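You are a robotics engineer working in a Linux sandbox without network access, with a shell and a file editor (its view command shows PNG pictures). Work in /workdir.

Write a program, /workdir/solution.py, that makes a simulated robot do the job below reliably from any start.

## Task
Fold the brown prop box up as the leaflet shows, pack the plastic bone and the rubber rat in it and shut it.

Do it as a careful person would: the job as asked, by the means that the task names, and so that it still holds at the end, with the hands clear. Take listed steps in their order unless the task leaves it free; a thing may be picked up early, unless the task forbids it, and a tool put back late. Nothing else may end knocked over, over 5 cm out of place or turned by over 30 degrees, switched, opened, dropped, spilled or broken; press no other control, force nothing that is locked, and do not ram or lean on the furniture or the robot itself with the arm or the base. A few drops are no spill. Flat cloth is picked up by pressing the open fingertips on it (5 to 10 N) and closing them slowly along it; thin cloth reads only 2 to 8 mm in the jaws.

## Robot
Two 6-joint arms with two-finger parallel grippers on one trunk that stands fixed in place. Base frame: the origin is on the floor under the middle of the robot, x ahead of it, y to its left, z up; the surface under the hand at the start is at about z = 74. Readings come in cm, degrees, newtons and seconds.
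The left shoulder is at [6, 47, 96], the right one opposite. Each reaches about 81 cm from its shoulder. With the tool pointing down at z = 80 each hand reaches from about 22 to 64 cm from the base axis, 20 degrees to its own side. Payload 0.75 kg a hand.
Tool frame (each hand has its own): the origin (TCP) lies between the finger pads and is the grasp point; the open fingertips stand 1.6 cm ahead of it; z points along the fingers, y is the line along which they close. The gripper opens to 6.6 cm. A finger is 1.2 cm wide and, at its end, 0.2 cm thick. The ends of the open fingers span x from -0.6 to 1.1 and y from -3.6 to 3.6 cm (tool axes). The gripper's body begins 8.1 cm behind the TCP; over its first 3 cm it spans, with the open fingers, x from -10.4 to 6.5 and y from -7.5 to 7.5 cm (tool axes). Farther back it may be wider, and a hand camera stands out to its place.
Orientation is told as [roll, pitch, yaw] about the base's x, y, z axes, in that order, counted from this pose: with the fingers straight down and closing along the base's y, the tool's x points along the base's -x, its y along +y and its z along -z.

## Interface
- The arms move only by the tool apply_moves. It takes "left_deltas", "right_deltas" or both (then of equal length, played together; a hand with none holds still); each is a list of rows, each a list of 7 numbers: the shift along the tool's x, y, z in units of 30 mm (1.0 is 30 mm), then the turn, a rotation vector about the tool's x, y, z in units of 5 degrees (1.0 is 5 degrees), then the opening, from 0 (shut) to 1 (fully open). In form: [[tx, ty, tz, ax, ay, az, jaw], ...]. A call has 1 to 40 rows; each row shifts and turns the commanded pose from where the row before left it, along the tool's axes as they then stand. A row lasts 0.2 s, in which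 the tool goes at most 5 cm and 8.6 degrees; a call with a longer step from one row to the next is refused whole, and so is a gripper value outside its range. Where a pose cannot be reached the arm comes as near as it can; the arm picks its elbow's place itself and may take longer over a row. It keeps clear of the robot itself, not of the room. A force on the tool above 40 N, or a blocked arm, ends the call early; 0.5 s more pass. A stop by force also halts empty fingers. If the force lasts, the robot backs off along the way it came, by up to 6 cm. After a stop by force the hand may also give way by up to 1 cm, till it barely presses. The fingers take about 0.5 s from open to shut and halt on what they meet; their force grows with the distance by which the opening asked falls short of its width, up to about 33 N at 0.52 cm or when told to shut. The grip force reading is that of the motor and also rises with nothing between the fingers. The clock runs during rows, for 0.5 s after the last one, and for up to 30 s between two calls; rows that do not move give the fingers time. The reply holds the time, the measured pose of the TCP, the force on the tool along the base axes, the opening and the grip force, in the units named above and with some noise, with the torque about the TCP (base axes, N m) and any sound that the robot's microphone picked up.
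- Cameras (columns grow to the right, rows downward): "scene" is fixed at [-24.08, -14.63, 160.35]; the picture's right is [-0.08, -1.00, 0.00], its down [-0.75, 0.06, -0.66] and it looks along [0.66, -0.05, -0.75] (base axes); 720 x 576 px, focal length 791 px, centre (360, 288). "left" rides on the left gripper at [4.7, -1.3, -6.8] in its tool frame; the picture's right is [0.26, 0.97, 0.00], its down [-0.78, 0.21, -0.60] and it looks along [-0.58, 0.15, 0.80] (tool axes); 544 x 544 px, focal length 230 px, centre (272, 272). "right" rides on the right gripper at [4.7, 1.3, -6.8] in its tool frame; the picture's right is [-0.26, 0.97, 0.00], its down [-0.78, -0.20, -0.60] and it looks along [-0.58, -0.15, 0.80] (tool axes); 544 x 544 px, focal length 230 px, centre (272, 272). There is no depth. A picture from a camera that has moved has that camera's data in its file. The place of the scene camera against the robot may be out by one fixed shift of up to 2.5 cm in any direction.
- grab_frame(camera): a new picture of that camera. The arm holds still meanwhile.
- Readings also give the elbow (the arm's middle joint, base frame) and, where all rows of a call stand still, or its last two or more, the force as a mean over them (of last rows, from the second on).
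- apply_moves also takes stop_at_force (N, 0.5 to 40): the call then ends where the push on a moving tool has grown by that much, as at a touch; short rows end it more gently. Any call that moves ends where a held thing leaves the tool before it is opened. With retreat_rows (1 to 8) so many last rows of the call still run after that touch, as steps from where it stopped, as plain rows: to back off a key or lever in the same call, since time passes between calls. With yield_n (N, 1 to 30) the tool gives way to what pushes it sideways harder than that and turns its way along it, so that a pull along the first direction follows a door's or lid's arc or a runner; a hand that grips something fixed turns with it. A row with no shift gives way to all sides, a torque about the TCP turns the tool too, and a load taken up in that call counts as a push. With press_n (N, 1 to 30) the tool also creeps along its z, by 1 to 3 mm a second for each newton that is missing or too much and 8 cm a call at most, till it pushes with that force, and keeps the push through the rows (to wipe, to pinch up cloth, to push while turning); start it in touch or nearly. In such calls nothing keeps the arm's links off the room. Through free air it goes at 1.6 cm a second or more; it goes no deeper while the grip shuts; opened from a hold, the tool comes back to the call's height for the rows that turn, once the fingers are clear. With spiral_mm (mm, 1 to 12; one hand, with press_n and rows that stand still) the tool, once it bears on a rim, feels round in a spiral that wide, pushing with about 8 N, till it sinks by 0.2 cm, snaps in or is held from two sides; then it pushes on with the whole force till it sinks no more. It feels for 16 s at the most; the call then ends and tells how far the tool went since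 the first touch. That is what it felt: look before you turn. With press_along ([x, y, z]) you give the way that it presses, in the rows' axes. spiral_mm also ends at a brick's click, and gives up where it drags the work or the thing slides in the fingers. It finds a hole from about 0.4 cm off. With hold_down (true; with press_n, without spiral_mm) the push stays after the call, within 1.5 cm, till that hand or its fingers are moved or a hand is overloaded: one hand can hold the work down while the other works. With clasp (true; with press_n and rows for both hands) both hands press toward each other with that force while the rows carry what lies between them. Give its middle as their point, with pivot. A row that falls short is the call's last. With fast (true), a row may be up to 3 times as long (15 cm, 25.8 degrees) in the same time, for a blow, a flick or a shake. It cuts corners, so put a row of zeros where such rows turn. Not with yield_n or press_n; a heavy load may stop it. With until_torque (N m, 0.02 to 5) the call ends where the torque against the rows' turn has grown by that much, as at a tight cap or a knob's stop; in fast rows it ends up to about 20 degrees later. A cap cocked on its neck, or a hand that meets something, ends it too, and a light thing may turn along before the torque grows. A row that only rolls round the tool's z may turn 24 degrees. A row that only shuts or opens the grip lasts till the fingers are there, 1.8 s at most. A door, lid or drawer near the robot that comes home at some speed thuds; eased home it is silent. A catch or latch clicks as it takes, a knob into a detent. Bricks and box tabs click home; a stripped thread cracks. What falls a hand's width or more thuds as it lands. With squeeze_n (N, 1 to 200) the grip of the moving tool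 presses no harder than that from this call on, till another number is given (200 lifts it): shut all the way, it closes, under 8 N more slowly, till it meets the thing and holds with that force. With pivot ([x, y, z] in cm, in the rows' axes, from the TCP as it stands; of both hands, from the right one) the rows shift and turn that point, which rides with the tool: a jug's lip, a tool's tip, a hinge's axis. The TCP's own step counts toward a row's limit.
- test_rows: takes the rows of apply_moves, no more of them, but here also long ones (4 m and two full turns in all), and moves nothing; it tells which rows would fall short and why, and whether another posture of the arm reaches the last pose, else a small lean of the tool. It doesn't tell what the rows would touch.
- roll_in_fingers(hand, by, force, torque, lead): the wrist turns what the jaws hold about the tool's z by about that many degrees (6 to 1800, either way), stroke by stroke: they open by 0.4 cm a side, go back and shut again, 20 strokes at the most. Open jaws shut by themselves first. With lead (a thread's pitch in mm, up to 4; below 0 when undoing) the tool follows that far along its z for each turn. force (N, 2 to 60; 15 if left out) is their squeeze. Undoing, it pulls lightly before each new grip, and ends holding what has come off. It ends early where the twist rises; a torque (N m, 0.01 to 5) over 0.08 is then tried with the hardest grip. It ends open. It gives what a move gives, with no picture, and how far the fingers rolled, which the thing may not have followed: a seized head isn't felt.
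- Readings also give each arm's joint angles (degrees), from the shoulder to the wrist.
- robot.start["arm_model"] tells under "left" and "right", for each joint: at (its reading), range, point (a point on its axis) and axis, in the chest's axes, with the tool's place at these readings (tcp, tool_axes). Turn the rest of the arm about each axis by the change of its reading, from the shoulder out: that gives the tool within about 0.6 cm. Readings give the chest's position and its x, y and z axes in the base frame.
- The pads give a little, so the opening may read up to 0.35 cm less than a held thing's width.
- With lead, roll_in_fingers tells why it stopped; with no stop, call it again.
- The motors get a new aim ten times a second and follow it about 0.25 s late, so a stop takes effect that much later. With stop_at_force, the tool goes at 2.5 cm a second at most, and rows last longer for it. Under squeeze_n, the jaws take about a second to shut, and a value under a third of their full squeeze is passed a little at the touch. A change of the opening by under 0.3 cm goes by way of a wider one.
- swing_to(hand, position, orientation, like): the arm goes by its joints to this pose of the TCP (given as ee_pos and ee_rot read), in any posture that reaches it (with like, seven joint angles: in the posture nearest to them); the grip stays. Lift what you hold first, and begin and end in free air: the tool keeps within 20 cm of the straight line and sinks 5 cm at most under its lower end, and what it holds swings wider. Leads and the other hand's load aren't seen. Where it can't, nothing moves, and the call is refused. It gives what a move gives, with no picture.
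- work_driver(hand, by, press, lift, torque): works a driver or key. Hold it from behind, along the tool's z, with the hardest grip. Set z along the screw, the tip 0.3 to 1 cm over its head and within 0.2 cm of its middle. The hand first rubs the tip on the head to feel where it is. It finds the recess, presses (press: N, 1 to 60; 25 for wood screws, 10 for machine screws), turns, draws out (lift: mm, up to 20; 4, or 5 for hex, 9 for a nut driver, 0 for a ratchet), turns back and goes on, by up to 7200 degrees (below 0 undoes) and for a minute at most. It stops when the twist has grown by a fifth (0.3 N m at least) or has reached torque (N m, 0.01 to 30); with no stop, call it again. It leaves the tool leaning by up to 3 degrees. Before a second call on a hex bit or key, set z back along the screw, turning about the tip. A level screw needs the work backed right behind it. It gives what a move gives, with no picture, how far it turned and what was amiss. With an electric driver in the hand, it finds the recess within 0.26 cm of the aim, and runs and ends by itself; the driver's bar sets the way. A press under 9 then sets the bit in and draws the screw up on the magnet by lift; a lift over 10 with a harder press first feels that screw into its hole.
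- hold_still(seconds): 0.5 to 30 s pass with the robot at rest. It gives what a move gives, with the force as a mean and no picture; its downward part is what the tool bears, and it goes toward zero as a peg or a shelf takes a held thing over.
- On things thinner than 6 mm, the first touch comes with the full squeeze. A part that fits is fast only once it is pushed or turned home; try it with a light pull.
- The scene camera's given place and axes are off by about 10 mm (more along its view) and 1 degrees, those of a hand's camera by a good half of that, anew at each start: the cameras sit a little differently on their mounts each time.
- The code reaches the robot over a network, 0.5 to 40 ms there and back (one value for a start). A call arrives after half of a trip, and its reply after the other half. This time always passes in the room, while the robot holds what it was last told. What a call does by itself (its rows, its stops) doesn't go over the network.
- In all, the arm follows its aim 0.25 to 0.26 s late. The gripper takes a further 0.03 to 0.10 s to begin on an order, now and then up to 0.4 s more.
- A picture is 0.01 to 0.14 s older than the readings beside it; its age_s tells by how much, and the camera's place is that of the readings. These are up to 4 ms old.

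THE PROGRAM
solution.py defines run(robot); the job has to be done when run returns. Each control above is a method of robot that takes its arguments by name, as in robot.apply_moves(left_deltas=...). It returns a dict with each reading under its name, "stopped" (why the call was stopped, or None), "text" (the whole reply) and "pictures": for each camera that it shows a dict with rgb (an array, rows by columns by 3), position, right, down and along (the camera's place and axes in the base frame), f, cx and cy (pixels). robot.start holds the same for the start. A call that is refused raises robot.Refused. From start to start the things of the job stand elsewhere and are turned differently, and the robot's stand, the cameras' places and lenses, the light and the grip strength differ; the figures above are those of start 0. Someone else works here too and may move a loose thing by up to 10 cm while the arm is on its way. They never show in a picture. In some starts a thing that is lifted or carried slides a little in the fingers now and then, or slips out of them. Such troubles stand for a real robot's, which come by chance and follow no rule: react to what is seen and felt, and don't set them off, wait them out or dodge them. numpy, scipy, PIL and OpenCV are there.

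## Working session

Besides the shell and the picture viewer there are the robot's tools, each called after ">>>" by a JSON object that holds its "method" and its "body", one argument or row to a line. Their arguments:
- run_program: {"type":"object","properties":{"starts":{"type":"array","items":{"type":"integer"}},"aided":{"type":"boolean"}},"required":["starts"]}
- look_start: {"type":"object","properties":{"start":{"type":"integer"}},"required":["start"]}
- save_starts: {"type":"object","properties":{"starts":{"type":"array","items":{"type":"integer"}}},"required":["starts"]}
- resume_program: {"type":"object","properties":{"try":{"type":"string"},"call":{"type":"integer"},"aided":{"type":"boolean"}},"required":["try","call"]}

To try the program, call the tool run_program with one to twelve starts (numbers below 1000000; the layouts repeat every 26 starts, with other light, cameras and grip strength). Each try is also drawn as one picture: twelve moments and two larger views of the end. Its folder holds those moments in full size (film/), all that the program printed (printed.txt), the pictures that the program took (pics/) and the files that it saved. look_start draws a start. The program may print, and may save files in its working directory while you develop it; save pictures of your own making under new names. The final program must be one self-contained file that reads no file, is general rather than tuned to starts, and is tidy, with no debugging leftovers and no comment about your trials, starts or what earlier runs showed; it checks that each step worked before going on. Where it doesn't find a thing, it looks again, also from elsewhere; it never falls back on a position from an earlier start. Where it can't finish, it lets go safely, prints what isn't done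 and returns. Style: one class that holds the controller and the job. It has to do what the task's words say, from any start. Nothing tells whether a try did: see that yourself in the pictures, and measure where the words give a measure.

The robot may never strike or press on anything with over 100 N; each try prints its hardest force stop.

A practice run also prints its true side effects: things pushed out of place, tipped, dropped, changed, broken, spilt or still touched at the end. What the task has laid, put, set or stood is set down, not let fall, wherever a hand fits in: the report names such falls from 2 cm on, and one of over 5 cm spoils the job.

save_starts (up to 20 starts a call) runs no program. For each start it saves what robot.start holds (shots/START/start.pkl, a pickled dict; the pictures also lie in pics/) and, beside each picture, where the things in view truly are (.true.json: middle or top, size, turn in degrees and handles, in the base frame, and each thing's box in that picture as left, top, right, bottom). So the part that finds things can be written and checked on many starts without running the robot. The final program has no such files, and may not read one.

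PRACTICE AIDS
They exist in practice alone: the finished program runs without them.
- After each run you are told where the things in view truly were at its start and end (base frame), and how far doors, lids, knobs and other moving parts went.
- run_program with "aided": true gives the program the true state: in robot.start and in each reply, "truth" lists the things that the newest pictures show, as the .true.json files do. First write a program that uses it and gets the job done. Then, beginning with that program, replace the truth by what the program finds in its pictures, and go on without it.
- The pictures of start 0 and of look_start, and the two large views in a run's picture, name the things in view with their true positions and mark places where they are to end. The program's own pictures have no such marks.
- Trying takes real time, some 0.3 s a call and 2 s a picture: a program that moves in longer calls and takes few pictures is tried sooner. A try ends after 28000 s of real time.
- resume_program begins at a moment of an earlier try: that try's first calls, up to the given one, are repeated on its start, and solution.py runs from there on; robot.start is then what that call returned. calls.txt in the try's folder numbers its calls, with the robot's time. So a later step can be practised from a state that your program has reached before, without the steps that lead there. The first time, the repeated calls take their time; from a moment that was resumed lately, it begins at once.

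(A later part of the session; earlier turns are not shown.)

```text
truly, at the start (base frame, cm): brown prop box middle [44.4, -9.3, 74.1], turned -150.0 degrees; plastic bone middle [42.6, 21.9, 75.2], turned -133.0 degrees; brown prop box inside top [44.5, -9.5, 74.3], turned -150.0 degrees; rubber rat middle [55.4, 20.6, 75.3], turned -78.0 degrees; brown prop box right side middle [35.2, -14.6, 74.1], turned to 0.0 degrees (shut 90.0, open 0.0); brown prop box right front ear middle [29.6, -4.8, 74.1], turned to -0.0 degrees (shut 90.0, open 0.0); brown prop box right back ear middle [40.7, -24.2, 74.1], turned to 0.0 degrees (shut 90.0, open 0.0); brown prop box front wall middle [38.9, 0.3, 74.1], turned to -0.0 degrees (shut 90.0, open 0.0); brown prop box wall top middle [37.5, 2.8, 74.1], turned to -0.0 degrees (shut 90.0, open 0.0); brown prop box back wall middle [49.9, -19.0, 74.1], turned to -0.0 degrees (shut 90.0, open 0.0); brown prop box inner wall middle [36.2, 5.2, 74.1], turned to 0.0 degrees (shut 90.0, open 0.0); brown prop box left side middle [53.7, -4.1, 74.1], turned to 0.0 degrees (shut 90.0, open 0.0); brown prop box right lid wing middle [47.0, -33.2, 74.1], turned to 0.0 degrees (shut 90.0, open 0.0); brown prop box left front ear middle [48.1, 5.7, 74.1], turned to -0.0 degrees (shut 90.0, open 0.0); brown prop box left back ear middle [59.1, -13.7, 74.1], turned to 0.0 degrees (shut 90.0, open 0.0); brown prop box lid middle [55.2, -28.2, 74.1], turned to 0.0 degrees (shut 90.0, open 0.0)
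truly, at the end (base frame, cm): brown prop box middle [41.8, -10.9, 74.2], turned -174.0 degrees; plastic bone middle [38.9, -12.3, 75.5], turned 86.0 degrees; brown prop box inside top [41.8, -11.1, 74.3], turned -174.0 degrees; rubber rat middle [45.9, -11.1, 75.6], turned -113.0 degrees; brown prop box right back ear middle [37.3, -19.8, 76.6], turned to 89.4 degrees (shut 90.0, open 0.0); brown prop box back wall middle [42.7, -19.6, 76.6], turned to 87.3 degrees (shut 90.0, open 0.0); brown prop box wall top middle [41.0, -2.6, 79.0], turned to 95.0 degrees (shut 90.0, open 0.0); brown prop box left back ear middle [48.0, -18.7, 76.6], turned to 89.4 degrees (shut 90.0, open 0.0); brown prop box front wall middle [40.9, -2.3, 76.6], turned to 89.4 degrees (shut 90.0, open 0.0); brown prop box right lid wing middle [34.5, -12.0, 77.4], turned to 99.1 degrees (shut 90.0, open 0.0); brown prop box lid flap middle [41.0, -3.4, 77.5], turned to 88.2 degrees (shut 90.0, open 0.0); brown prop box inner wall middle [41.0, -3.0, 76.6], turned to 84.2 degrees (shut 90.0, open 0.0); brown prop box right side middle [33.7, -11.7, 76.6], turned to 89.8 degrees (shut 90.0, open 0.0); brown prop box lid middle [41.9, -11.6, 79.3], turned to 91.1 degrees (shut 90.0, open 0.0)
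truly, parts that move: brown prop box right side turns from 90 (shut) to 0 (open) degrees: 0 at the start, 0 to 146.5 on the way, 89.8 at the end; brown prop box right front ear turns from 90 (shut) to 0 (open) degrees: -0 at the start, -23.8 to 145.7 on the way, 89.6 at the end; brown prop box right back ear turns from 90 (shut) to 0 (open) degrees: 0 at the start, -24.2 to 141.7 on the way, 89.4 at the end; brown prop box front wall turns from 90 (shut) to 0 (open) degrees: -0 at the start, -0.3 to 90.6 on the way, 89.4 at the end; brown prop box wall top turns from 90 (shut) to 0 (open) degrees: -0 at the start, -0.1 to 106.4 on the way, 95 at the end; brown prop box back wall turns from 90 (shut) to 0 (open) degrees: -0 at the start, -0.6 to 90.5 on the way, 87.3 at the end; brown prop box inner wall turns from 90 (shut) to 0 (open) degrees: 0 at the start, -0.1 to 108.9 on the way, 84.2 at the end; brown prop box left side turns from 90 (shut) to 0 (open) degrees: 0 at the start, 0 to 141.3 on the way, 89.8 at the end
0 s: finding the things
29 s: measuring the right hand
66 s: raising the right side
195 s: raising the left side
318 s: turning the left front ear in
382 s: turning the right front ear in
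431 s: turning the left back ear in
490 s: turning the right back ear in
543 s: creasing the top of the front wall
683 s: locking the front wall
802 s: raising the left lid wing
920 s: raising the right lid wing
1023 s: creasing the lid flap
1128 s: raising the back wall
1167 s: packing the rubber rat
1194 s: packing the plastic bone
1222 s: shutting the lid

start 114: the program ran to its end; ended at 1454 s after 579 calls; force stops 5, the hardest at 40 N; side effects: none; picture: runs/082_start114/film.png
truly, at the start (base frame, cm): brown prop box middle [49.2, -22.3, 74.1], turned 155.0 degrees; plastic bone middle [37.7, 6.2, 75.2], turned 26.0 degrees; brown prop box inside top [49.1, -22.4, 74.3], turned 155.0 degrees; rubber rat middle [52.8, 6.9, 75.3], turned -127.0 degrees; brown prop box right back ear middle [34.9, -27.8, 74.1], turned to 0.0 degrees (shut 90.0, open 0.0); brown prop box right side middle [39.6, -17.8, 74.1], turned to 0.0 degrees (shut 90.0, open 0.0); brown prop box back wall middle [44.5, -32.4, 74.1], turned to -0.0 degrees (shut 90.0, open 0.0); brown prop box right lid wing middle [31.1, -38.2, 74.1], turned to 0.0 degrees (shut 90.0, open 0.0); brown prop box right front ear middle [44.4, -7.6, 74.1], turned to -0.0 degrees (shut 90.0, open 0.0); brown prop box lid middle [40.0, -42.0, 74.1], turned to 0.0 degrees (shut 90.0, open 0.0); brown prop box left back ear middle [54.1, -36.8, 74.1], turned to 0.0 degrees (shut 90.0, open 0.0); brown prop box front wall middle [53.9, -12.2, 74.1], turned to -0.0 degrees (shut 90.0, open 0.0); brown prop box left side middle [58.8, -26.8, 74.1], turned to 0.0 degrees (shut 90.0, open 0.0); brown prop box wall top middle [55.1, -9.7, 74.1], turned to -0.0 degrees (shut 90.0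, open 0.0); brown prop box left lid wing middle [48.5, -46.3, 74.1], turned to 0.0 degrees (shut 90.0, open 0.0); brown prop box inner wall middle [56.3, -7.2, 74.1], turned to 0.0 degrees (shut 90.0, open 0.0)
truly, at the end (base frame, cm): brown prop box middle [39.3, -11.7, 74.1], turned 180.0 degrees; plastic bone middle [43.4, -12.7, 75.5], turned 87.0 degrees; brown prop box inside top [39.3, -11.9, 74.3], turned 180.0 degrees; rubber rat middle [37.6, -12.3, 75.6], turned -100.0 degrees; brown prop box right back ear middle [33.9, -20.0, 76.6], turned to 89.4 degrees (shut 90.0, open 0.0); brown prop box back wall middle [39.3, -20.5, 76.6], turned to 87.6 degrees (shut 90.0, open 0.0); brown prop box left back ear middle [44.7, -20.0, 76.6], turned to 89.4 degrees (shut 90.0, open 0.0); brown prop box wall top middle [39.3, -3.3, 79.0], turned to 93.6 degrees (shut 90.0, open 0.0); brown prop box lid middle [39.3, -12.4, 78.8], turned to 94.1 degrees (shut 90.0, open 0.0); brown prop box right lid wing middle [31.9, -12.1, 76.9], turned to 100.0 degrees (shut 90.0, open 0.0); brown prop box front wall middle [39.3, -3.0, 76.6], turned to 89.4 degrees (shut 90.0, open 0.0); brown prop box right side middle [31.1, -11.7, 76.6], turned to 89.6 degrees (shut 90.0, open 0.0); brown prop box inner wall middle [39.3, -3.7, 76.6], turned to 85.5 degrees (shut 90.0, open 0.0); brown prop box lid flap middle [39.3, -4.2, 76.6], turned to 85.7 degrees (shut 90.0, open 0.0)
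truly, parts that move: brown prop box right back ear turns from 90 (shut) to 0 (open) degrees: 0 at the start, -8.6 to 145.1 on the way, 89.4 at the end; brown prop box right side turns from 90 (shut) to 0 (open) degrees: 0 at the start, 0 to 140.2 on the way, 89.6 at the end; brown prop box back wall turns from 90 (shut) to 0 (open) degrees: -0 at the start, -0.4 to 90.5 on the way, 87.6 at the end; brown prop box right lid wing turns from 90 (shut) to 0 (open) degrees: 0 at the start, 0 to 168.6 on the way, 100 at the end; brown prop box right front ear turns from 90 (shut) to 0 (open) degrees: -0 at the start, -8.3 to 143.9 on the way, 89.6 at the end; brown prop box lid turns from 90 (shut) to 0 (open) degrees: 0 at the start, -1 to 94.1 on the way, 94.1 at the end; brown prop box left back ear turns from 90 (shut) to 0 (open) degrees: 0 at the start, -11 to 146.5 on the way, 89.4 at the end; brown prop box front wall turns from 90 (shut) to 0 (open) degrees: -0 at the start, -0.5 to 90.5 on the way, 89.4 at the end
0 s: finding the things
29 s: measuring the right hand
70 s: raising the right side
210 s: raising the left side
359 s: turning the left front ear in
432 s: turning the right front ear in
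503 s: turning the left back ear in
554 s: turning the right back ear in
609 s: creasing the top of the front wall
727 s: locking the front wall
873 s: raising the left lid wing
1034 s: raising the right lid wing
1132 s: creasing the lid flap
1262 s: raising the back wall
1300 s: packing the rubber rat
1330 s: packing the plastic bone
1359 s: shutting the lid

start 115: the program ran to its end; ended at 1352 s after 543 calls; force stops 6, the hardest at 40 N; side effects: none; picture: runs/082_start115/film.png
truly, at the start (base frame, cm): brown prop box middle [36.3, -2.7, 74.1], turned 178.0 degrees; plastic bone middle [42.9, 26.3, 75.2], turned 34.0 degrees; brown prop box inside top [36.3, -2.8, 74.3], turned 178.0 degrees; rubber rat middle [66.2, 15.7, 75.3], turned 39.0 degrees; brown prop box inner wall middle [37.0, 14.0, 74.1], turned to 0.0 degrees (shut 90.0, open 0.0); brown prop box wall top middle [36.9, 11.2, 74.1], turned to -0.0 degrees (shut 90.0, open 0.0); brown prop box right side middle [25.7, -2.2, 74.1], turned to 0.0 degrees (shut 90.0, open 0.0); brown prop box right back ear middle [25.3, -13.3, 74.1], turned to 0.0 degrees (shut 90.0, open 0.0); brown prop box front wall middle [36.8, 8.4, 74.1], turned to -0.0 degrees (shut 90.0, open 0.0); brown prop box back wall middle [35.8, -13.8, 74.1], turned to -0.0 degrees (shut 90.0, open 0.0); brown prop box right front ear middle [26.2, 9.0, 74.1], turned to -0.0 degrees (shut 90.0, open 0.0); brown prop box left front ear middle [47.4, 8.1, 74.1], turned to -0.0 degrees (shut 90.0, open 0.0); brown prop box right lid wing middle [25.8, -24.3, 74.1], turned to 0.0 degrees (shut 90.0, open 0.0); brown prop box lid middle [35.4, -24.4, 74.1], turned to 0.0 degrees (shut 90.0, open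 0.0); brown prop box left side middle [46.9, -3.1, 74.1], turned to 0.0 degrees (shut 90.0, open 0.0); brown prop box left back ear middle [46.4, -14.2, 74.1], turned to 0.0 degrees (shut 90.0, open 0.0)
truly, at the end (base frame, cm): brown prop box middle [42.2, -10.3, 74.1], turned -171.0 degrees; plastic bone middle [46.4, -10.6, 75.5], turned 109.0 degrees; brown prop box inside top [42.3, -10.5, 74.3], turned -171.0 degrees; rubber rat middle [40.1, -11.4, 75.6], turned -55.0 degrees; brown prop box right back ear middle [38.2, -19.4, 76.6], turned to 89.4 degrees (shut 90.0, open 0.0); brown prop box back wall middle [43.6, -19.0, 76.6], turned to 87.5 degrees (shut 90.0, open 0.0); brown prop box right front ear middle [35.8, -2.9, 76.6], turned to 89.6 degrees (shut 90.0, open 0.0); brown prop box wall top middle [41.0, -2.1, 79.0], turned to 94.2 degrees (shut 90.0, open 0.0); brown prop box front wall middle [40.9, -1.8, 76.6], turned to 89.4 degrees (shut 90.0, open 0.0); brown prop box right lid wing middle [35.0, -11.9, 77.0], turned to 98.1 degrees (shut 90.0, open 0.0); brown prop box inner wall middle [41.0, -2.5, 76.6], turned to 84.9 degrees (shut 90.0, open 0.0); brown prop box left back ear middle [48.8, -17.8, 76.6], turned to 89.4 degrees (shut 90.0, open 0.0); brown prop box right side middle [34.2, -11.6, 76.6], turned to 89.8 degrees (shut 90.0, open 0.0); brown prop box lid flap middle [41.1, -2.9, 76.7], turned to 86.0 degrees (shut 90.0, open 0.0); brown prop box lid middle [42.3, -11.0, 78.9], turned to 93.7 degrees (shut 90.0, open 0.0)
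truly, parts that move: brown prop box inner wall turns from 90 (shut) to 0 (open) degrees: 0 at the start, -0.1 to 103 on the way, 84.9 at the end; brown prop box wall top turns from 90 (shut) to 0 (open) degrees: -0 at the start, -0.2 to 110.5 on the way, 94.2 at the end; brown prop box right side turns from 90 (shut) to 0 (open) degrees: 0 at the start, 0 to 144.4 on the way, 89.8 at the end; brown prop box right back ear turns from 90 (shut) to 0 (open) degrees: 0 at the start, -18.6 to 144 on the way, 89.4 at the end; brown prop box front wall turns from 90 (shut) to 0 (open) degrees: -0 at the start, -0.1 to 90.3 on the way, 89.4 at the end; brown prop box back wall turns from 90 (shut) to 0 (open) degrees: -0 at the start, -0.4 to 90.5 on the way, 87.5 at the end; brown prop box right front ear turns from 90 (shut) to 0 (open) degrees: -0 at the start, -18.2 to 144 on the way, 89.6 at the end; brown prop box left front ear turns from 90 (shut) to 0 (open) degrees: -0 at the start, -11.7 to 140.1 on the way, 89.6 at the end
0 s: finding the things
29 s: measuring the right hand
69 s: raising the right side
219 s: raising the left side
342 s: turning the left front ear in
397 s: turning the right front ear in
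467 s: turning the left back ear in
519 s: turning the right back ear in
575 s: creasing the top of the front wall
671 s: locking the front wall
816 s: raising the left lid wing
922 s: raising the right lid wing
1016 s: creasing the lid flap
1101 s: raising the back wall
1140 s: packing the rubber rat
1195 s: packing the plastic bone
1244 s: shutting the lid

start 116: the program ran to its end; ended at 1537 s after 605 calls; force stops 10, the hardest at 50 N; side effects: none; picture: runs/082_start116/film.png
truly, at the start (base frame, cm): brown prop box middle [46.2, 4.3, 74.1], turned 144.0 degrees; plastic bone middle [33.8, 26.1, 75.2], turned -17.0 degrees; brown prop box inside top [46.1, 4.2, 74.3], turned 144.0 degrees; rubber rat middle [53.6, 26.6, 75.3], turned 10.0 degrees; brown prop box right back ear middle [31.1, 1.7, 74.1], turned to 0.0 degrees (shut 90.0, open 0.0); brown prop box right lid wing middle [25.3, -7.7, 74.1], turned to 0.0 degrees (shut 90.0, open 0.0); brown prop box back wall middle [39.6, -4.6, 74.1], turned to -0.0 degrees (shut 90.0, open 0.0); brown prop box lid middle [33.3, -13.1, 74.1], turned to 0.0 degrees (shut 90.0, open 0.0); brown prop box right front ear middle [44.3, 19.7, 74.1], turned to -0.0 degrees (shut 90.0, open 0.0); brown prop box right side middle [37.6, 10.6, 74.1], turned to 0.0 degrees (shut 90.0, open 0.0); brown prop box lid flap middle [27.2, -21.3, 74.1], turned to 0.0 degrees (shut 90.0, open 0.0); brown prop box left lid wing middle [40.8, -19.1, 74.1], turned to 0.0 degrees (shut 90.0, open 0.0); brown prop box left back ear middle [48.1, -10.9, 74.1], turned to 0.0 degrees (shut 90.0, open 0.0); brown prop box front wall middle [52.8, 13.3, 74.1], turned to -0.0 degrees (shut 90.0, open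 0.0); brown prop box wall top middle [54.4, 15.5, 74.1], turned to -0.0 degrees (shut 90.0, open 0.0); brown prop box left side middle [54.7, -2.0, 74.1], turned to 0.0 degrees (shut 90.0, open 0.0)
truly, at the end (base frame, cm): brown prop box middle [37.0, -5.8, 74.1], turned -173.0 degrees; plastic bone middle [40.0, -6.4, 75.5], turned 87.0 degrees; brown prop box inside top [37.1, -5.9, 74.3], turned -173.0 degrees; rubber rat middle [35.4, -7.2, 75.6], turned -93.0 degrees; brown prop box wall top middle [35.9, 2.5, 79.0], turned to 94.4 degrees (shut 90.0, open 0.0); brown prop box front wall middle [35.9, 2.8, 76.6], turned to 89.4 degrees (shut 90.0, open 0.0); brown prop box inner wall middle [36.0, 2.1, 76.6], turned to 84.8 degrees (shut 90.0, open 0.0); brown prop box lid flap middle [36.1, 1.7, 76.4], turned to 85.0 degrees (shut 90.0, open 0.0); brown prop box right back ear middle [32.7, -14.8, 76.6], turned to 89.4 degrees (shut 90.0, open 0.0); brown prop box right side middle [28.9, -6.8, 76.6], turned to 89.8 degrees (shut 90.0, open 0.0); brown prop box back wall middle [38.2, -14.5, 76.6], turned to 87.6 degrees (shut 90.0, open 0.0); brown prop box right lid wing middle [29.7, -7.2, 76.8], turned to 98.1 degrees (shut 90.0, open 0.0); brown prop box lid middle [37.1, -6.5, 78.7], turned to 94.7 degrees (shut 90.0, open 0.0); brown prop box left back ear middle [43.5, -13.4, 76.6], turned to 89.4 degrees (shut 90.0, open 0.0)
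truly, parts that move: brown prop box right back ear turns from 90 (shut) to 0 (open) degrees: 0 at the start, -12.9 to 146.8 on the way, 89.4 at the end; brown prop box right lid wing turns from 90 (shut) to 0 (open) degrees: 0 at the start, 0 to 165.9 on the way, 98.1 at the end; brown prop box back wall turns from 90 (shut) to 0 (open) degrees: -0 at the start, -0.5 to 90.5 on the way, 87.6 at the end; brown prop box lid turns from 90 (shut) to 0 (open) degrees: 0 at the start, -0.7 to 94.7 on the way, 94.7 at the end; brown prop box right front ear turns from 90 (shut) to 0 (open) degrees: -0 at the start, -12.6 to 140.7 on the way, 89.6 at the end; brown prop box right side turns from 90 (shut) to 0 (open) degrees: 0 at the start, 0 to 142.2 on the way, 89.8 at the end; brown prop box lid flap turns from 90 (shut) to 0 (open) degrees: 0 at the start, 0 to 130 on the way, 85 at the end; brown prop box left lid wing turns from 90 (shut) to 0 (open) degrees: 0 at the start, 0 to 167.4 on the way, 99.8 at the end
0 s: finding the things
29 s: measuring the right hand
62 s: raising the right side
257 s: raising the left side
442 s: turning the left front ear in
498 s: turning the right front ear in
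552 s: turning the left back ear in
630 s: turning the right back ear in
712 s: creasing the top of the front wall
830 s: locking the front wall
948 s: raising the left lid wing
1089 s: raising the right lid wing
1226 s: creasing the lid flap
1313 s: raising the back wall
1351 s: packing the rubber rat
1406 s: packing the plastic bone
1452 s: shutting the lid

start 117: the program ran to its end; ended at 2068 s after 774 calls; force stops 21, the hardest at 45 N; side effects: none; picture: runs/082_start117/film.png
truly, at the start (base frame, cm): brown prop box middle [39.9, -13.9, 74.1], turned -157.0 degrees; plastic bone middle [30.4, 12.8, 75.2], turned -125.0 degrees; brown prop box inside top [39.9, -14.0, 74.3], turned -157.0 degrees; rubber rat middle [55.3, 12.1, 75.3], turned 160.0 degrees; brown prop box right side middle [30.1, -18.0, 74.1], turned to 0.0 degrees (shut 90.0, open 0.0); brown prop box back wall middle [44.2, -24.2, 74.1], turned to -0.0 degrees (shut 90.0, open 0.0); brown prop box front wall middle [35.6, -3.6, 74.1], turned to -0.0 degrees (shut 90.0, open 0.0); brown prop box left side middle [49.7, -9.8, 74.1], turned to 0.0 degrees (shut 90.0, open 0.0); brown prop box right back ear middle [34.4, -28.2, 74.1], turned to 0.0 degrees (shut 90.0, open 0.0); brown prop box wall top middle [34.5, -1.0, 74.1], turned to -0.0 degrees (shut 90.0, open 0.0); brown prop box right front ear middle [25.7, -7.6, 74.1], turned to -0.0 degrees (shut 90.0, open 0.0); brown prop box left back ear middle [53.9, -20.0, 74.1], turned to 0.0 degrees (shut 90.0, open 0.0); brown prop box left front ear middle [45.3, 0.6, 74.1], turned to -0.0 degrees (shut 90.0, open 0.0); brown prop box inner wall middle [33.4, 1.5, 74.1], turned to 0.0 degrees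 (shut 90.0, open 0.0); brown prop box lid middle [48.2, -33.9, 74.1], turned to 0.0 degrees (shut 90.0, open 0.0); brown prop box right lid wing middle [39.5, -37.9, 74.1], turned to 0.0 degrees (shut 90.0, open 0.0)
truly, at the end (base frame, cm): brown prop box middle [37.4, -0.3, 74.2], turned -150.0 degrees; brown prop box lid flap middle [33.7, 6.1, 81.0], turned to 88.7 degrees (shut 90.0, open 0.0); brown prop box wall top middle [33.2, 7.0, 79.0], turned to 95.1 degrees (shut 90.0, open 0.0); brown prop box front wall middle [33.1, 7.3, 76.6], turned to 89.4 degrees (shut 90.0, open 0.0); brown prop box lid middle [37.9, -1.2, 81.0], turned to 80.2 degrees (shut 90.0, open 0.0); brown prop box right lid wing middle [31.1, -4.2, 79.2], turned to 98.1 degrees (shut 90.0, open 0.0); brown prop box right side middle [30.3, -4.3, 76.6], turned to 89.8 degrees (shut 90.0, open 0.0); brown prop box left side middle [44.5, 3.8, 76.6], turned to 89.8 degrees (shut 90.0, open 0.0); brown prop box right back ear middle [36.8, -10.2, 76.6], turned to 89.3 degrees (shut 90.0, open 0.0)
truly, parts that move: brown prop box right side turns from 90 (shut) to 0 (open) degrees: 0 at the start, 0 to 142.9 on the way, 89.8 at the end; brown prop box back wall turns from 90 (shut) to 0 (open) degrees: -0 at the start, -0.3 to 90.5 on the way, 86.1 at the end; brown prop box front wall turns from 90 (shut) to 0 (open) degrees: -0 at the start, -0.1 to 91.1 on the way, 89.4 at the end; brown prop box left side turns from 90 (shut) to 0 (open) degrees: 0 at the start, 0 to 138 on the way, 89.8 at the end; brown prop box right back ear turns from 90 (shut) to 0 (open) degrees: 0 at the start, -14.3 to 144 on the way, 89.3 at the end; brown prop box wall top turns from 90 (shut) to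 0 (open) degrees: -0 at the start, -0.2 to 110.3 on the way, 95.1 at the end; brown prop box right front ear turns from 90 (shut) to 0 (open) degrees: -0 at the start, -14 to 144.5 on the way, 89.6 at the end; brown prop box left back ear turns from 90 (shut) to 0 (open) degrees: 0 at the start, -5.3 to 142.2 on the way, 89.3 at the end
0 s: finding the things
29 s: measuring the right hand
71 s: raising the right side
212 s: raising the left side
391 s: turning the left front ear in
444 s: turning the right front ear in
496 s: turning the left back ear in
571 s: turning the right back ear in
624 s: creasing the top of the front wall
778 s: locking the front wall
908 s: raising the left lid wing
1043 s: raising the right lid wing
1135 s: creasing the lid flap
1187 s: raising the back wall
1226 s: packing the rubber rat
1257 s: packing the plastic bone
1280 s: shutting the lid
Setback in shutting the lid: the lid does not stay shut
1639 s: shutting the lid
Setback in shutting the lid: there is no room to fold the lid
1825 s: creasing the lid flap
1885 s: shutting the lid
Setback in shutting the lid: there is no room to fold the lid
Not done: shutting the lid

start 118: the program ran to its end; ended at 1653 s after 680 calls; force stops 24, the hardest at 45 N; side effects: none; picture: runs/082_start118/film.png
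truly, at the start (base frame, cm): brown prop box middle [35.6, -13.0, 74.1], turned 145.0 degrees; plastic bone middle [27.5, 12.4, 75.2], turned -134.0 degrees; brown prop box inside top [35.5, -13.2, 74.3], turned 145.0 degrees; rubber rat middle [53.4, 9.4, 75.3], turned 68.0 degrees; brown prop box right front ear middle [33.3, 2.3, 74.1], turned to -0.0 degrees (shut 90.0, open 0.0); brown prop box back wall middle [29.2, -22.1, 74.1], turned to -0.0 degrees (shut 90.0, open 0.0); brown prop box left back ear middle [37.9, -28.2, 74.1], turned to 0.0 degrees (shut 90.0, open 0.0); brown prop box left side middle [44.3, -19.1, 74.1], turned to 0.0 degrees (shut 90.0, open 0.0); brown prop box inner wall middle [45.1, 0.6, 74.1], turned to 0.0 degrees (shut 90.0, open 0.0); brown prop box lid middle [23.1, -30.8, 74.1], turned to 0.0 degrees (shut 90.0, open 0.0); brown prop box wall top middle [43.6, -1.6, 74.1], turned to -0.0 degrees (shut 90.0, open 0.0); brown prop box left lid wing middle [30.8, -36.6, 74.1], turned to 0.0 degrees (shut 90.0, open 0.0); brown prop box front wall middle [42.0, -3.9, 74.1], turned to -0.0 degrees (shut 90.0, open 0.0); brown prop box right back ear middle [20.5, -16.0, 74.1], turned to 0.0 degrees (shut 90.0, open 0.0); brown prop box right side middle [26.9, -6.9, 74.1], turned to 0.0 degrees (shut 90.0, open 0.0); brown prop box left front ear middle [50.7, -9.9, 74.1], turned to -0.0 degrees (shut 90.0, open 0.0)
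truly, at the end (base frame, cm): brown prop box middle [39.9, -6.8, 74.1], turned -175.0 degrees; plastic bone middle [41.3, 11.9, 75.2], turned 120.0 degrees; brown prop box inside top [39.9, -7.0, 74.3], turned -175.0 degrees; rubber rat middle [21.6, 5.8, 75.3], turned 163.0 degrees; brown prop box right back ear middle [35.3, -15.8, 76.6], turned to 86.4 degrees (shut 90.0, open 0.0); brown prop box left back ear middle [46.1, -14.9, 76.6], turned to 84.2 degrees (shut 90.0, open 0.0); brown prop box back wall middle [40.9, -17.6, 75.4], turned to 29.3 degrees (shut 90.0, open 0.0); brown prop box right lid wing middle [34.4, -26.9, 82.3], turned to 100.1 degrees (shut 90.0, open 0.0); brown prop box lid middle [41.8, -26.8, 80.5], turned to -0.3 degrees (shut 90.0, open 0.0); brown prop box left lid wing middle [49.2, -25.5, 82.3], turned to 95.3 degrees (shut 90.0, open 0.0); brown prop box right side middle [31.8, -7.6, 76.6], turned to 89.7 degrees (shut 90.0, open 0.0); brown prop box left side middle [48.1, -6.1, 76.6], turned to 89.7 degrees (shut 90.0, open 0.0); brown prop box wall top middle [39.2, 1.5, 79.0], turned to 94.2 degrees (shut 90.0, open 0.0); brown prop box inner wall middle [39.2, 1.1, 76.6], turned to 84.9 degrees (shut 90.0, open 0.0); brown prop box front wall middle [39.1, 1.8, 76.6], turned to 89.4 degrees (shut 90.0, open 0.0); brown prop box lid flap middle [42.5, -33.8, 86.5], turned to 62.6 degrees (shut 90.0, open 0.0)
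truly, parts that move: brown prop box right front ear turns from 90 (shut) to 0 (open) degrees: -0 at the start, -12.8 to 145 on the way, 89.6 at the end; brown prop box back wall turns from 90 (shut) to 0 (open) degrees: -0 at the start, -0.3 to 72.2 on the way, 29.3 at the end; brown prop box left back ear turns from 90 (shut) to 0 (open) degrees: 0 at the start, -16.7 to 142.8 on the way, 84.2 at the end; brown prop box left side turns from 90 (shut) to 0 (open) degrees: 0 at the start, 0 to 143.6 on the way, 89.7 at the end; brown prop box inner wall turns from 90 (shut) to 0 (open) degrees: 0 at the start, -1.4 to 108.9 on the way, 84.9 at the end; brown prop box lid turns from 90 (shut) to 0 (open) degrees: 0 at the start, -0.3 to 9.2 on the way, -0.3 at the end; brown prop box wall top turns from 90 (shut) to 0 (open) degrees: -0 at the start, -0.2 to 113 on the way, 94.2 at the end; brown prop box left lid wing turns from 90 (shut) to 0 (open) degrees: 0 at the start, 0 to 164.6 on the way, 95.3 at the end
0 s: finding the things
28 s: measuring the right hand
68 s: raising the right side
259 s: raising the left side
530 s: turning the left front ear in
582 s: turning the right front ear in
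633 s: turning the left back ear in
686 s: turning the right back ear in
740 s: creasing the top of the front wall
830 s: locking the front wall
1017 s: raising the left lid wing
1174 s: raising the right lid wing
1369 s: creasing the lid flap
1452 s: raising the back wall
1491 s: packing the rubber rat
Setback in packing the rubber rat: the rubber rat is nowhere to be seen
1652 s: packing the rubber rat

start 119: the program ran to its end; ended at 2066 s after 938 calls; force stops 123, the hardest at 55 N; side effects: none; picture: runs/082_start119/film.png
truly, at the start (base frame, cm): brown prop box middle [40.5, -20.6, 74.1], turned 171.0 degrees; plastic bone middle [35.2, 7.5, 75.2], turned -18.0 degrees; brown prop box inside top [40.4, -20.7, 74.3], turned 171.0 degrees; rubber rat middle [54.8, 8.9, 75.3], turned -136.0 degrees; brown prop box right side middle [30.0, -18.8, 74.1], turned to 0.0 degrees (shut 90.0, open 0.0); brown prop box back wall middle [38.6, -31.5, 74.1], turned to -0.0 degrees (shut 90.0, open 0.0); brown prop box right back ear middle [28.2, -29.8, 74.1], turned to 0.0 degrees (shut 90.0, open 0.0); brown prop box front wall middle [42.3, -9.6, 74.1], turned to -0.0 degrees (shut 90.0, open 0.0); brown prop box right front ear middle [31.8, -7.7, 74.1], turned to -0.0 degrees (shut 90.0, open 0.0); brown prop box left side middle [50.9, -22.3, 74.1], turned to 0.0 degrees (shut 90.0, open 0.0); brown prop box wall top middle [42.7, -6.8, 74.1], turned to -0.0 degrees (shut 90.0, open 0.0); brown prop box left back ear middle [49.1, -33.2, 74.1], turned to 0.0 degrees (shut 90.0, open 0.0); brown prop box inner wall middle [43.2, -4.1, 74.1], turned to 0.0 degrees (shut 90.0, open 0.0); brown prop box left front ear middle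 [52.8, -11.2, 74.1], turned to -0.0 degrees (shut 90.0, open 0.0); brown prop box lid middle [36.9, -42.0, 74.1], turned to 0.0 degrees (shut 90.0, open 0.0); brown prop box right lid wing middle [27.4, -40.8, 74.1], turned to 0.0 degrees (shut 90.0, open 0.0)
truly, at the end (base frame, cm): brown prop box middle [32.4, -11.8, 74.1], turned -172.0 degrees; plastic bone middle [57.5, -43.8, 75.2], turned 61.0 degrees; brown prop box inside top [32.4, -12.0, 74.3], turned -172.0 degrees; rubber rat middle [54.8, 8.9, 75.3], turned -136.0 degrees; brown prop box lid flap middle [36.7, -43.4, 74.2], turned to 0.1 degrees (shut 90.0, open 0.0); brown prop box right lid wing middle [25.8, -35.0, 74.2], turned to 0.1 degrees (shut 90.0, open 0.0); brown prop box lid middle [35.3, -33.4, 74.1], turned to 0.0 degrees (shut 90.0, open 0.0); brown prop box left lid wing middle [44.9, -32.4, 74.2], turned to 0.1 degrees (shut 90.0, open 0.0); brown prop box right back ear middle [28.0, -21.2, 76.7], turned to 83.0 degrees (shut 90.0, open 0.0); brown prop box wall top middle [30.7, 0.5, 77.6], turned to 50.6 degrees (shut 90.0, open 0.0); brown prop box back wall middle [33.9, -22.9, 74.1], turned to -0.0 degrees (shut 90.0, open 0.0); brown prop box inner wall middle [31.0, -1.7, 78.7], turned to 71.3 degrees (shut 90.0, open 0.0); brown prop box left back ear middle [39.1, -19.6, 76.8], turned to 83.5 degrees (shut 90.0, open 0.0); brown prop box front wall middle [30.9, -1.3, 75.7], turned to 38.9 degrees (shut 90.0, open 0.0); brown prop box right front ear middle [25.9, -4.1, 76.8], turned to 86.6 degrees (shut 90.0, open 0.0); brown prop box left front ear middle [36.6, -2.8, 76.8], turned to 88.6 degrees (shut 90.0, open 0.0)
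truly, parts that move: brown prop box right side turns from 90 (shut) to 0 (open) degrees: 0 at the start, 0 to 144.3 on the way, 86.9 at the end; brown prop box back wall turns from 90 (shut) to 0 (open) degrees: -0 at the start, -1.3 to 2.1 on the way, -0 at the end; brown prop box right back ear turns from 90 (shut) to 0 (open) degrees: 0 at the start, -18.3 to 142 on the way, 83 at the end; brown prop box front wall turns from 90 (shut) to 0 (open) degrees: -0 at the start, -0.4 to 91.3 on the way, 38.9 at the end; brown prop box right front ear turns from 90 (shut) to 0 (open) degrees: -0 at the start, -18 to 140.6 on the way, 86.6 at the end; brown prop box left side turns from 90 (shut) to 0 (open) degrees: 0 at the start, 0 to 138.6 on the way, 86.1 at the end; brown prop box wall top turns from 90 (shut) to 0 (open) degrees: -0 at the start, -1.5 to 100.9 on the way, 50.6 at the end; brown prop box left back ear turns from 90 (shut) to 0 (open) degrees: 0 at the start, -6.7 to 144.9 on the way, 83.5 at the end
0 s: finding the things
31 s: measuring the right hand
72 s: raising the right side
191 s: raising the left side
339 s: turning the left front ear in
391 s: turning the right front ear in
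443 s: turning the left back ear in
497 s: turning the right back ear in
551 s: creasing the top of the front wall
685 s: locking the front wall
Setback in locking the front wall: the tabs of the front wall do not lock
1173 s: locking the front wall
Setback in locking the front wall: the tabs of the front wall do not lock
1622 s: locking the front wall
Setback in locking the front wall: the tabs of the front wall do not lock
Not done: locking the front wall; raising the left lid wing; raising the right lid wing; creasing the lid flap; raising the back wall; packing the rubber rat; packing the plastic bone; shutting the lid
```

```bash
cd /workdir; grep -n "== \|FAIL\|Traceback\|Error" runs/082_start118/log.txt | cut -c1-200 | tail -30; tail -30 runs/082_start118/printed.txt | cut -c1-200; cat fin/i_pack.py; cat fin/j_run.py
```

```text
1:#0 == 0 finding the things t=0 real=0
8:#17 == 1 measuring the right hand t=28 real=48
16:#31 == 2 raising the right side t=68 real=96
85:#110 == 3 raising the left side t=259 real=385
183:#222 == 4 turning the left front ear in t=530 real=766
195:#238 == 5 turning the right front ear in t=582 real=840
208:#256 == 6 turning the left back ear in t=633 real=915
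221:#274 == 7 turning the right back ear in t=686 real=986
235:#293 == 8 creasing the top of the front wall t=740 real=1059
263:#335 == 9 locking the front wall t=830 real=1191
327:#412 == 10 raising the left lid wing t=1017 real=1440
379:#472 == 11 raising the right lid wing t=1174 real=1643
464:#560 == 12 creasing the lid flap t=1369 real=1906
492:#592 == 13 raising the back wall t=1452 real=2017
505:#608 == 14 packing the rubber rat t=1491 real=2066
542:#677 == SETBACK packing the rubber rat the rubber rat is nowhere to be seen 
544:#680 == 14 packing the rubber rat t=1652 real=2238
545:#680 == FAIL Traceback (most recent call last):
563:KeyError: 'rubber rat'
565:#680 == END t=1652 real=2238 False []
0 s: finding the things
28 s: measuring the right hand
68 s: raising the right side
259 s: raising the left side
530 s: turning the left front ear in
582 s: turning the right front ear in
633 s: turning the left back ear in
686 s: turning the right back ear in
740 s: creasing the top of the front wall
830 s: locking the front wall
1017 s: raising the left lid wing
1174 s: raising the right lid wing
1369 s: creasing the lid flap
1452 s: raising the back wall
1491 s: packing the rubber rat
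Setback in packing the rubber rat: the rubber rat is nowhere to be seen
1652 s: packing the rubber rat

    # ------------------------------------------------------------ the bone and the rat

    def sight(self, name, shot, middle, half):
        """Look for a loose thing in a shot and note where it is."""
        view = self.view(shot)
        score, pose = find_item(view, name, middle, half) if view else (0, None)
        seen = score > ITEM_SEEN or score > ITEM_STILL_THERE and name in self.items and np.linalg.norm((pose - self.items[name])[:2]) < 2
        if seen:
            self.items[name] = pose
        return seen

    def find_thing(self, name):
        """Search for a loose thing: where it last was, then all over the table, with either hand's camera."""
        places = [pose[:2] for pose in [self.items.pop(name, None)] if pose is not None] + [vec(38, 12), vec(56, 14), vec(46, -12)]
        for height, place, hand in product((14, 22), places, HANDS):
            origin, frame = self.frame()
            postures = [q for _, q in self.overviews(hand, (place - origin[:2]) @ frame[:2, :2], (height,))]
            if postures:
                self.park(HANDS[hand == 'left'])
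                self.swing(hand, min(postures, key=lambda q: abs(q[3:] - [0, 80, 90 * (height > 14)]).sum()), OPEN)
                if self.sight(name, self.shoot(hand), place, 22):
                    return
        raise Stuck(f'the {name} is nowhere to be seen')

    def in_the_way(self, name):
        """Points on the raised card and on the other things, in the base frame."""
        origin, frame = self.frame()
        others = [pose for other, pose in self.items.items() if other != name] + [self.from_box(pose) for pose in self.packed.values()]
        bodies = [np.c_[item_points(pose) + side * polar(pose[2] + 90), [TABLE_Z + 2] * 5] for pose in others for side in (-1.2, 1.2)]
        return cKDTree(np.vstack([origin + raised_card(self.state[STATE['folds']]) @ frame.T, *bodies]))

    def from_box(self, pose):
        origin, frame = self.frame()
        return vec(*(origin[:2] + frame[:2, :2] @ pose[:2]), pose[2] + self.state[STATE['box']][2])

    def plan_carry(self, name, spots, merits, hands=HANDS):
        """The best way to take a thing to one of some spots: its margin, the hand, the spot and the hand's poses."""
        twists = np.repeat([0, -20, 20], 2)
        picks, obstacles, plans = self.items[name] + np.outer(twists + [0, 180] * 3, [0, 0, 1]), self.in_the_way(name), []
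        for hand in hands if len(spots) else ():
            role = grasp_role(hand)
            placing = self.role_margins(role, spots, obstacles)
            margin = np.minimum(self.role_margins(role, picks, obstacles)[:, None], placing)
            spin = wrap(spots[:, 2] - picks[:, 2:])
            liking = role.merits + (merits - .003 * abs(spin) - .02 * abs(twists)[:, None])[..., None]
            worth = np.minimum(margin, 2) + np.minimum(placing, 0) + liking
            for i, j, k in zip(*np.unravel_index(np.argsort(-worth, None)[:60], worth.shape)):
                path = picks[i] + np.linspace(0, 1, 7)[:, None] * vec(*(spots[j] - picks[i])[:2], spin[i, j])
                ways = [role.means[k].raised(7.5).carried(*box_frame(pose)) for pose in path]
                margins, q = self.arm_margin(hand, np.array([w.tcp for w in ways]), np.array([w.R for w in ways]), 3, 59.5)
                if margins.min() > min(0, margin[i, j, k]) - .5 and abs(np.diff(q, axis=0)).max() < 60:
                    plans.append((worth[i, j, k], margin[i, j, k], hand, path[-1], [self.in_box(w) for w in ways]))
                    break
        return max(plans, key=lambda plan: plan[0])[1:] if plans else (-9, None, None, None)

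    def inspect(self, hand, way):
        """A shot of the place of a grasp, with the hand turned about as for the grasp."""
        choices = list(product((0, 15, -15, 30, -30), (11, 15, 19)))
        ways = [viewing(way.p[:2], way.R @ about(1, tilt), height, .28) for tilt, height in choices]
        costs = [abs(tilt) / 30 + height / 8 + 15 * max(0, w.R[2] @ [-.3, 0, .95] + .8) for (tilt, height), w in zip(choices, ways)]
        costs -= 4 * np.minimum(self.in_the_clear(hand, ways), 0)
        self.travel(hand, self.first_in_reach(hand, (ways[i] for i in np.argsort(costs))))
        return self.shoot(hand)

    def pick_up(self, hand, pick):
        """Come down round a thing, a little to one side if a finger lands on it, and shut the fingers."""
        closing, fingers = pick.R[:, 1], pick.R[:, 2]
        self.travel(hand, pick.raised(7.5, jaw=OPEN))
        for aside in (0, 1, -1):
            grasp = pick.shifted(-aside * np.copysign(1, closing[2]) * closing * [1, 1, 0], jaw=OPEN)
            around = grasp.raised(1.6 * abs(closing[2]))
            self.move(hand, around.shifted(UP - 2.5 * fingers))
            self.move(hand, around, step=1)
            if self.here(hand, measured=True).p[2] < around.p[2] + .8:
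                break
        self.move(hand, replace(grasp, jaw=0, rows=4), replace(grasp, jaw=0, rows=4), squeeze_n=16, learn=False)

    def holds(self, hand):
        return .7 < self.width(hand) < 5

    def carry(self, name, destinations, floor=0.):
        """Take a thing to the best of the spots that `destinations` gives, and note where it ends up.  False if none can be reached."""
        for _ in range(4):
            margin, hand, spot, ways = self.plan_carry(name, *destinations())
            if margin < -4:
                return False
            if hand not in self.studied:
                self.study(hand, 7)
                continue
            self.park(HANDS[hand == 'left'])
            before = self.items[name]
            if not self.sight(name, self.inspect(hand, ways[0]), before[:2], 14):
                self.find_thing(name)
            if np.linalg.norm((self.items[name] - before)[:2]) < 3:
                break
        margin, hand, spot, ways = self.plan_carry(name, *destinations(), hands=[hand])
        if margin < -4:
            return False
        place = ways[-1].raised(floor - 7.4)
        self.park(HANDS[hand == 'left'])
        self.pick_up(hand, ways[0].raised(-7.5))
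        wide = min(self.width(hand) + 1.8, 5.4)
        for leg in (ways[:1], ways[1:], [place.raised(2), place]):
            if self.holds(hand):
                if floor and leg[-1] is place:
                    self.look(hand, slack=0)
                self.move(hand, *(replace(way, jaw=0) for way in leg), step=3)
        for _ in range(3):      # where the trunk keeps the hand from coming down, set the thing down farther out
            if self.holds(hand) and not floor and self.here(hand, measured=True).p[2] > place.p[2] + 1.5:
                place = place.shifted(3 * self.frame()[1][0])
                self.move(hand, place.raised(5, jaw=0), replace(place, jaw=0))
        if not self.holds(hand):
            here = self.here(hand)
            self.move(hand, replace(here, jaw=wide, rows=3), here.raised(max(1, 10 - here.p[2]), jaw=wide))
            self.items[name] = self.from_box(vec(*here.p[:2], 0))
            self.find_thing(name)
            return True
        self.items[name] = self.from_box(vec(*place.p[:2], spot[2] - self.state[STATE['box']][2]))
        self.move(hand, replace(place, jaw=0, rows=2), replace(place, jaw=wide, rows=4), place.raised(7, jaw=wide), place.raised(10, jaw=OPEN))
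        self.disturbed(.3, 1)
        shot = self.inspect(hand, place)
        if floor:
            self.update(shot)
        self.sight(name, shot, self.items[name][:2], 6)
        return True

    def swept(self, route):
        """For each step of a route, the zones that it and the way there need, each with a pose of the box."""
        last = self.state[STATE['box']]
        for name, pose in route.items():
            step = self.steps[name]
            yield [(step.zone, pose)] + [(step.footprint, between) for between in np.linspace(last, pose, 6) if (pose != last).any()]
            last = pose

    def resting_places(self, name, route, least=-9):
        """Spots on the table where a thing stays out of the way for as long as possible, and their merits."""
        spots = np.array(list(product(range(26, 68, 2), range(-44, 36, 2), range(0, 180, 30))), float)
        points = spots[:, None, :2] + np.arange(-4, 4.1, 2)[:, None] * polar(spots[:, 2]).T[:, None]
        gap, gaps = np.minimum(2 * floor_plan(self.table, points) - 5, 2 * floor_plan(self.room, points) - 9).min(1), []
        for pose in (pose for other, pose in self.items.items() if other != name):
            gap = np.minimum(gap, 2 * cKDTree(item_points(pose)).query(points)[0].min(1) - 10)
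        for stage in self.swept(route):
            for zone, pose in stage:
                hopeful = gap > -2
                gap[hopeful] = np.minimum(gap[hopeful], self.item_gap(zone, pose, points[hopeful]))
            gaps.append(np.minimum(gap, 5))
        stretch = np.min([np.linalg.norm(spots[:, :2] - SHOULDER[hand][:2], axis=1) + 6 * (hand == 'right') for hand in HANDS], 0)
        merits = .6 * np.mean(gaps, 0) + 2 * np.minimum(gaps[0] - 1.5, 0) - .08 * stretch
        best = [i for i in np.argsort(-merits)[:80] if gaps[0][i] > least]
        return np.vstack([spots[best], spots[best] + [0, 0, 180]]), np.tile(merits[best], 2)

    def clear_way(self, route):
        """Move aside a thing that lies in the way of a route's first step.  True if one was handled."""
        for name, pose in self.items.items():
            gap = min(self.item_gap(*needed, item_points(pose)) for needed in next(self.swept(route)))
            if self.moves[name] < 5 and gap < .5 and self.carry(name, partial(self.resting_places, name, route, gap + 1)):
                self.moves[name] += 1
                return True
        return False

    def slots(self):
        """Spots in the tray, clear of the wings and the flap that are to come down into it and of what is packed."""
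        spots = np.array([(x, -1.3, yaw + half) for x in (-3.2, -2.6, 2.6, 3.2) for yaw in (80, 90, 100) for half in (0, 180)])
        gaps = np.array([min([tray_margin(spot)] + [cKDTree(item_points(pose)).query(item_points(spot))[0].min() - 4.4
                                                    for pose in self.packed.values()]) for spot in spots])
        return np.array([self.from_box(spot) for spot in spots]), np.minimum(gaps, 1) + 3 * np.minimum(gaps, 0)

    def pack(self, name):
        for attempt in range(6):
            margin = self.plan_carry(name, *self.slots())[0]
            if margin < -4 and attempt == 1:
                self.drag(self.route('back wall')['back wall'])
            elif margin < .3 and attempt in (0, 2):
                self.carry(name, partial(self.resting_places, name, self.route('lid')))
                continue
            self.carry(name, self.slots, floor=.3)
            origin, frame = self.frame()
            pose = vec(*((self.items[name][:2] - origin[:2]) @ frame[:2, :2]), self.items[name][2] - self.state[STATE['box']][2])
            if tray_margin(pose) > -.8:
                self.packed[name] = pose
                del self.items[name]
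                return
        raise Stuck(f'the {name} cannot be put in the box')

    # ------------------------------------------------------------ the job

    def stages(self):
        """Each stage's title, whether its result is in place, and its work."""
        yield 'finding the things', self.table is not None, self.survey
        yield 'measuring the right hand', 'right' in self.studied, partial(self.study, 'right', 7)
        for name in ('right side', 'left side'):
            yield f'raising the {name}', self.locked or self.angle(name) > 70, partial(self.crease, name, 81, 76, WALL_BENDING)
        for name in ('left front ear', 'right front ear', 'left back ear', 'right back ear'):
            yield f'turning the {name} in', self.locked or self.angle(name) > 64, partial(self.turn_ear, name)
        yield 'creasing the top of the front wall', self.locked or self.inner_slope() > 38, self.bend_wall_top
        yield 'locking the front wall', self.locked, self.roll_front_wall
        for name in ('left lid wing', 'right lid wing'):
            yield f'raising the {name}', self.angle(name) > 80, partial(self.crease, name, 90, 84, WING_BENDING)
        yield 'creasing the lid flap', self.angle('lid flap') > 48, partial(self.crease, 'lid flap', 54, 50, WING_BENDING[:3])
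        yield 'raising the back wall', self.angle('back wall') + self.angle('lid') > 16, self.raise_back_wall
        for name in (RAT, BONE):
            yield f'packing the {name}', name in self.packed, partial(self.pack, name)
        yield 'shutting the lid', self.lid_is_shut(), self.shut

    def run(self):
        """Go through the stages; after a setback, look at the box afresh and take up whatever is not in place."""
        setbacks, title = Counter(), None
        while max(setbacks.values(), default=0) < 3 and self.reply['clock'] < PATIENCE:
            try:
                if setbacks and self.table is not None:
                    self.disturbed(1.5, 4)
                    self.find_box('right')
                for title, done, work in self.stages():
                    if not done:
                        print(f'{self.reply["clock"]:.0f} s: {title}')
                        work()
                self.let_go()
                return
            except (Stuck, self.robot.Refused, ValueError) as trouble:
                setbacks[title] += 1
                print(f'Setback in {title}: {trouble}')
                self.let_go()
        print('Not done:', '; '.join(title for title, done, _ in self.stages() if not done))

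    def let_go(self):
        """Stop pressing, set down whatever is held, and take both hands clear."""
        for hand in HANDS:
            way = self.here(hand, measured=True)
            with suppress(Stuck, self.robot.Refused):
                if way.p[2] < 12:
                    wide = min(OPEN, self.width(hand) + 1.5)
                    self.move(hand, way.raised(0, rows=3), way.raised(.3, jaw=wide, rows=3), way.raised(12 - way.p[2], jaw=wide), learn=False)
        for hand in HANDS:
            with suppress(self.robot.Refused):
                self.park(hand)
```

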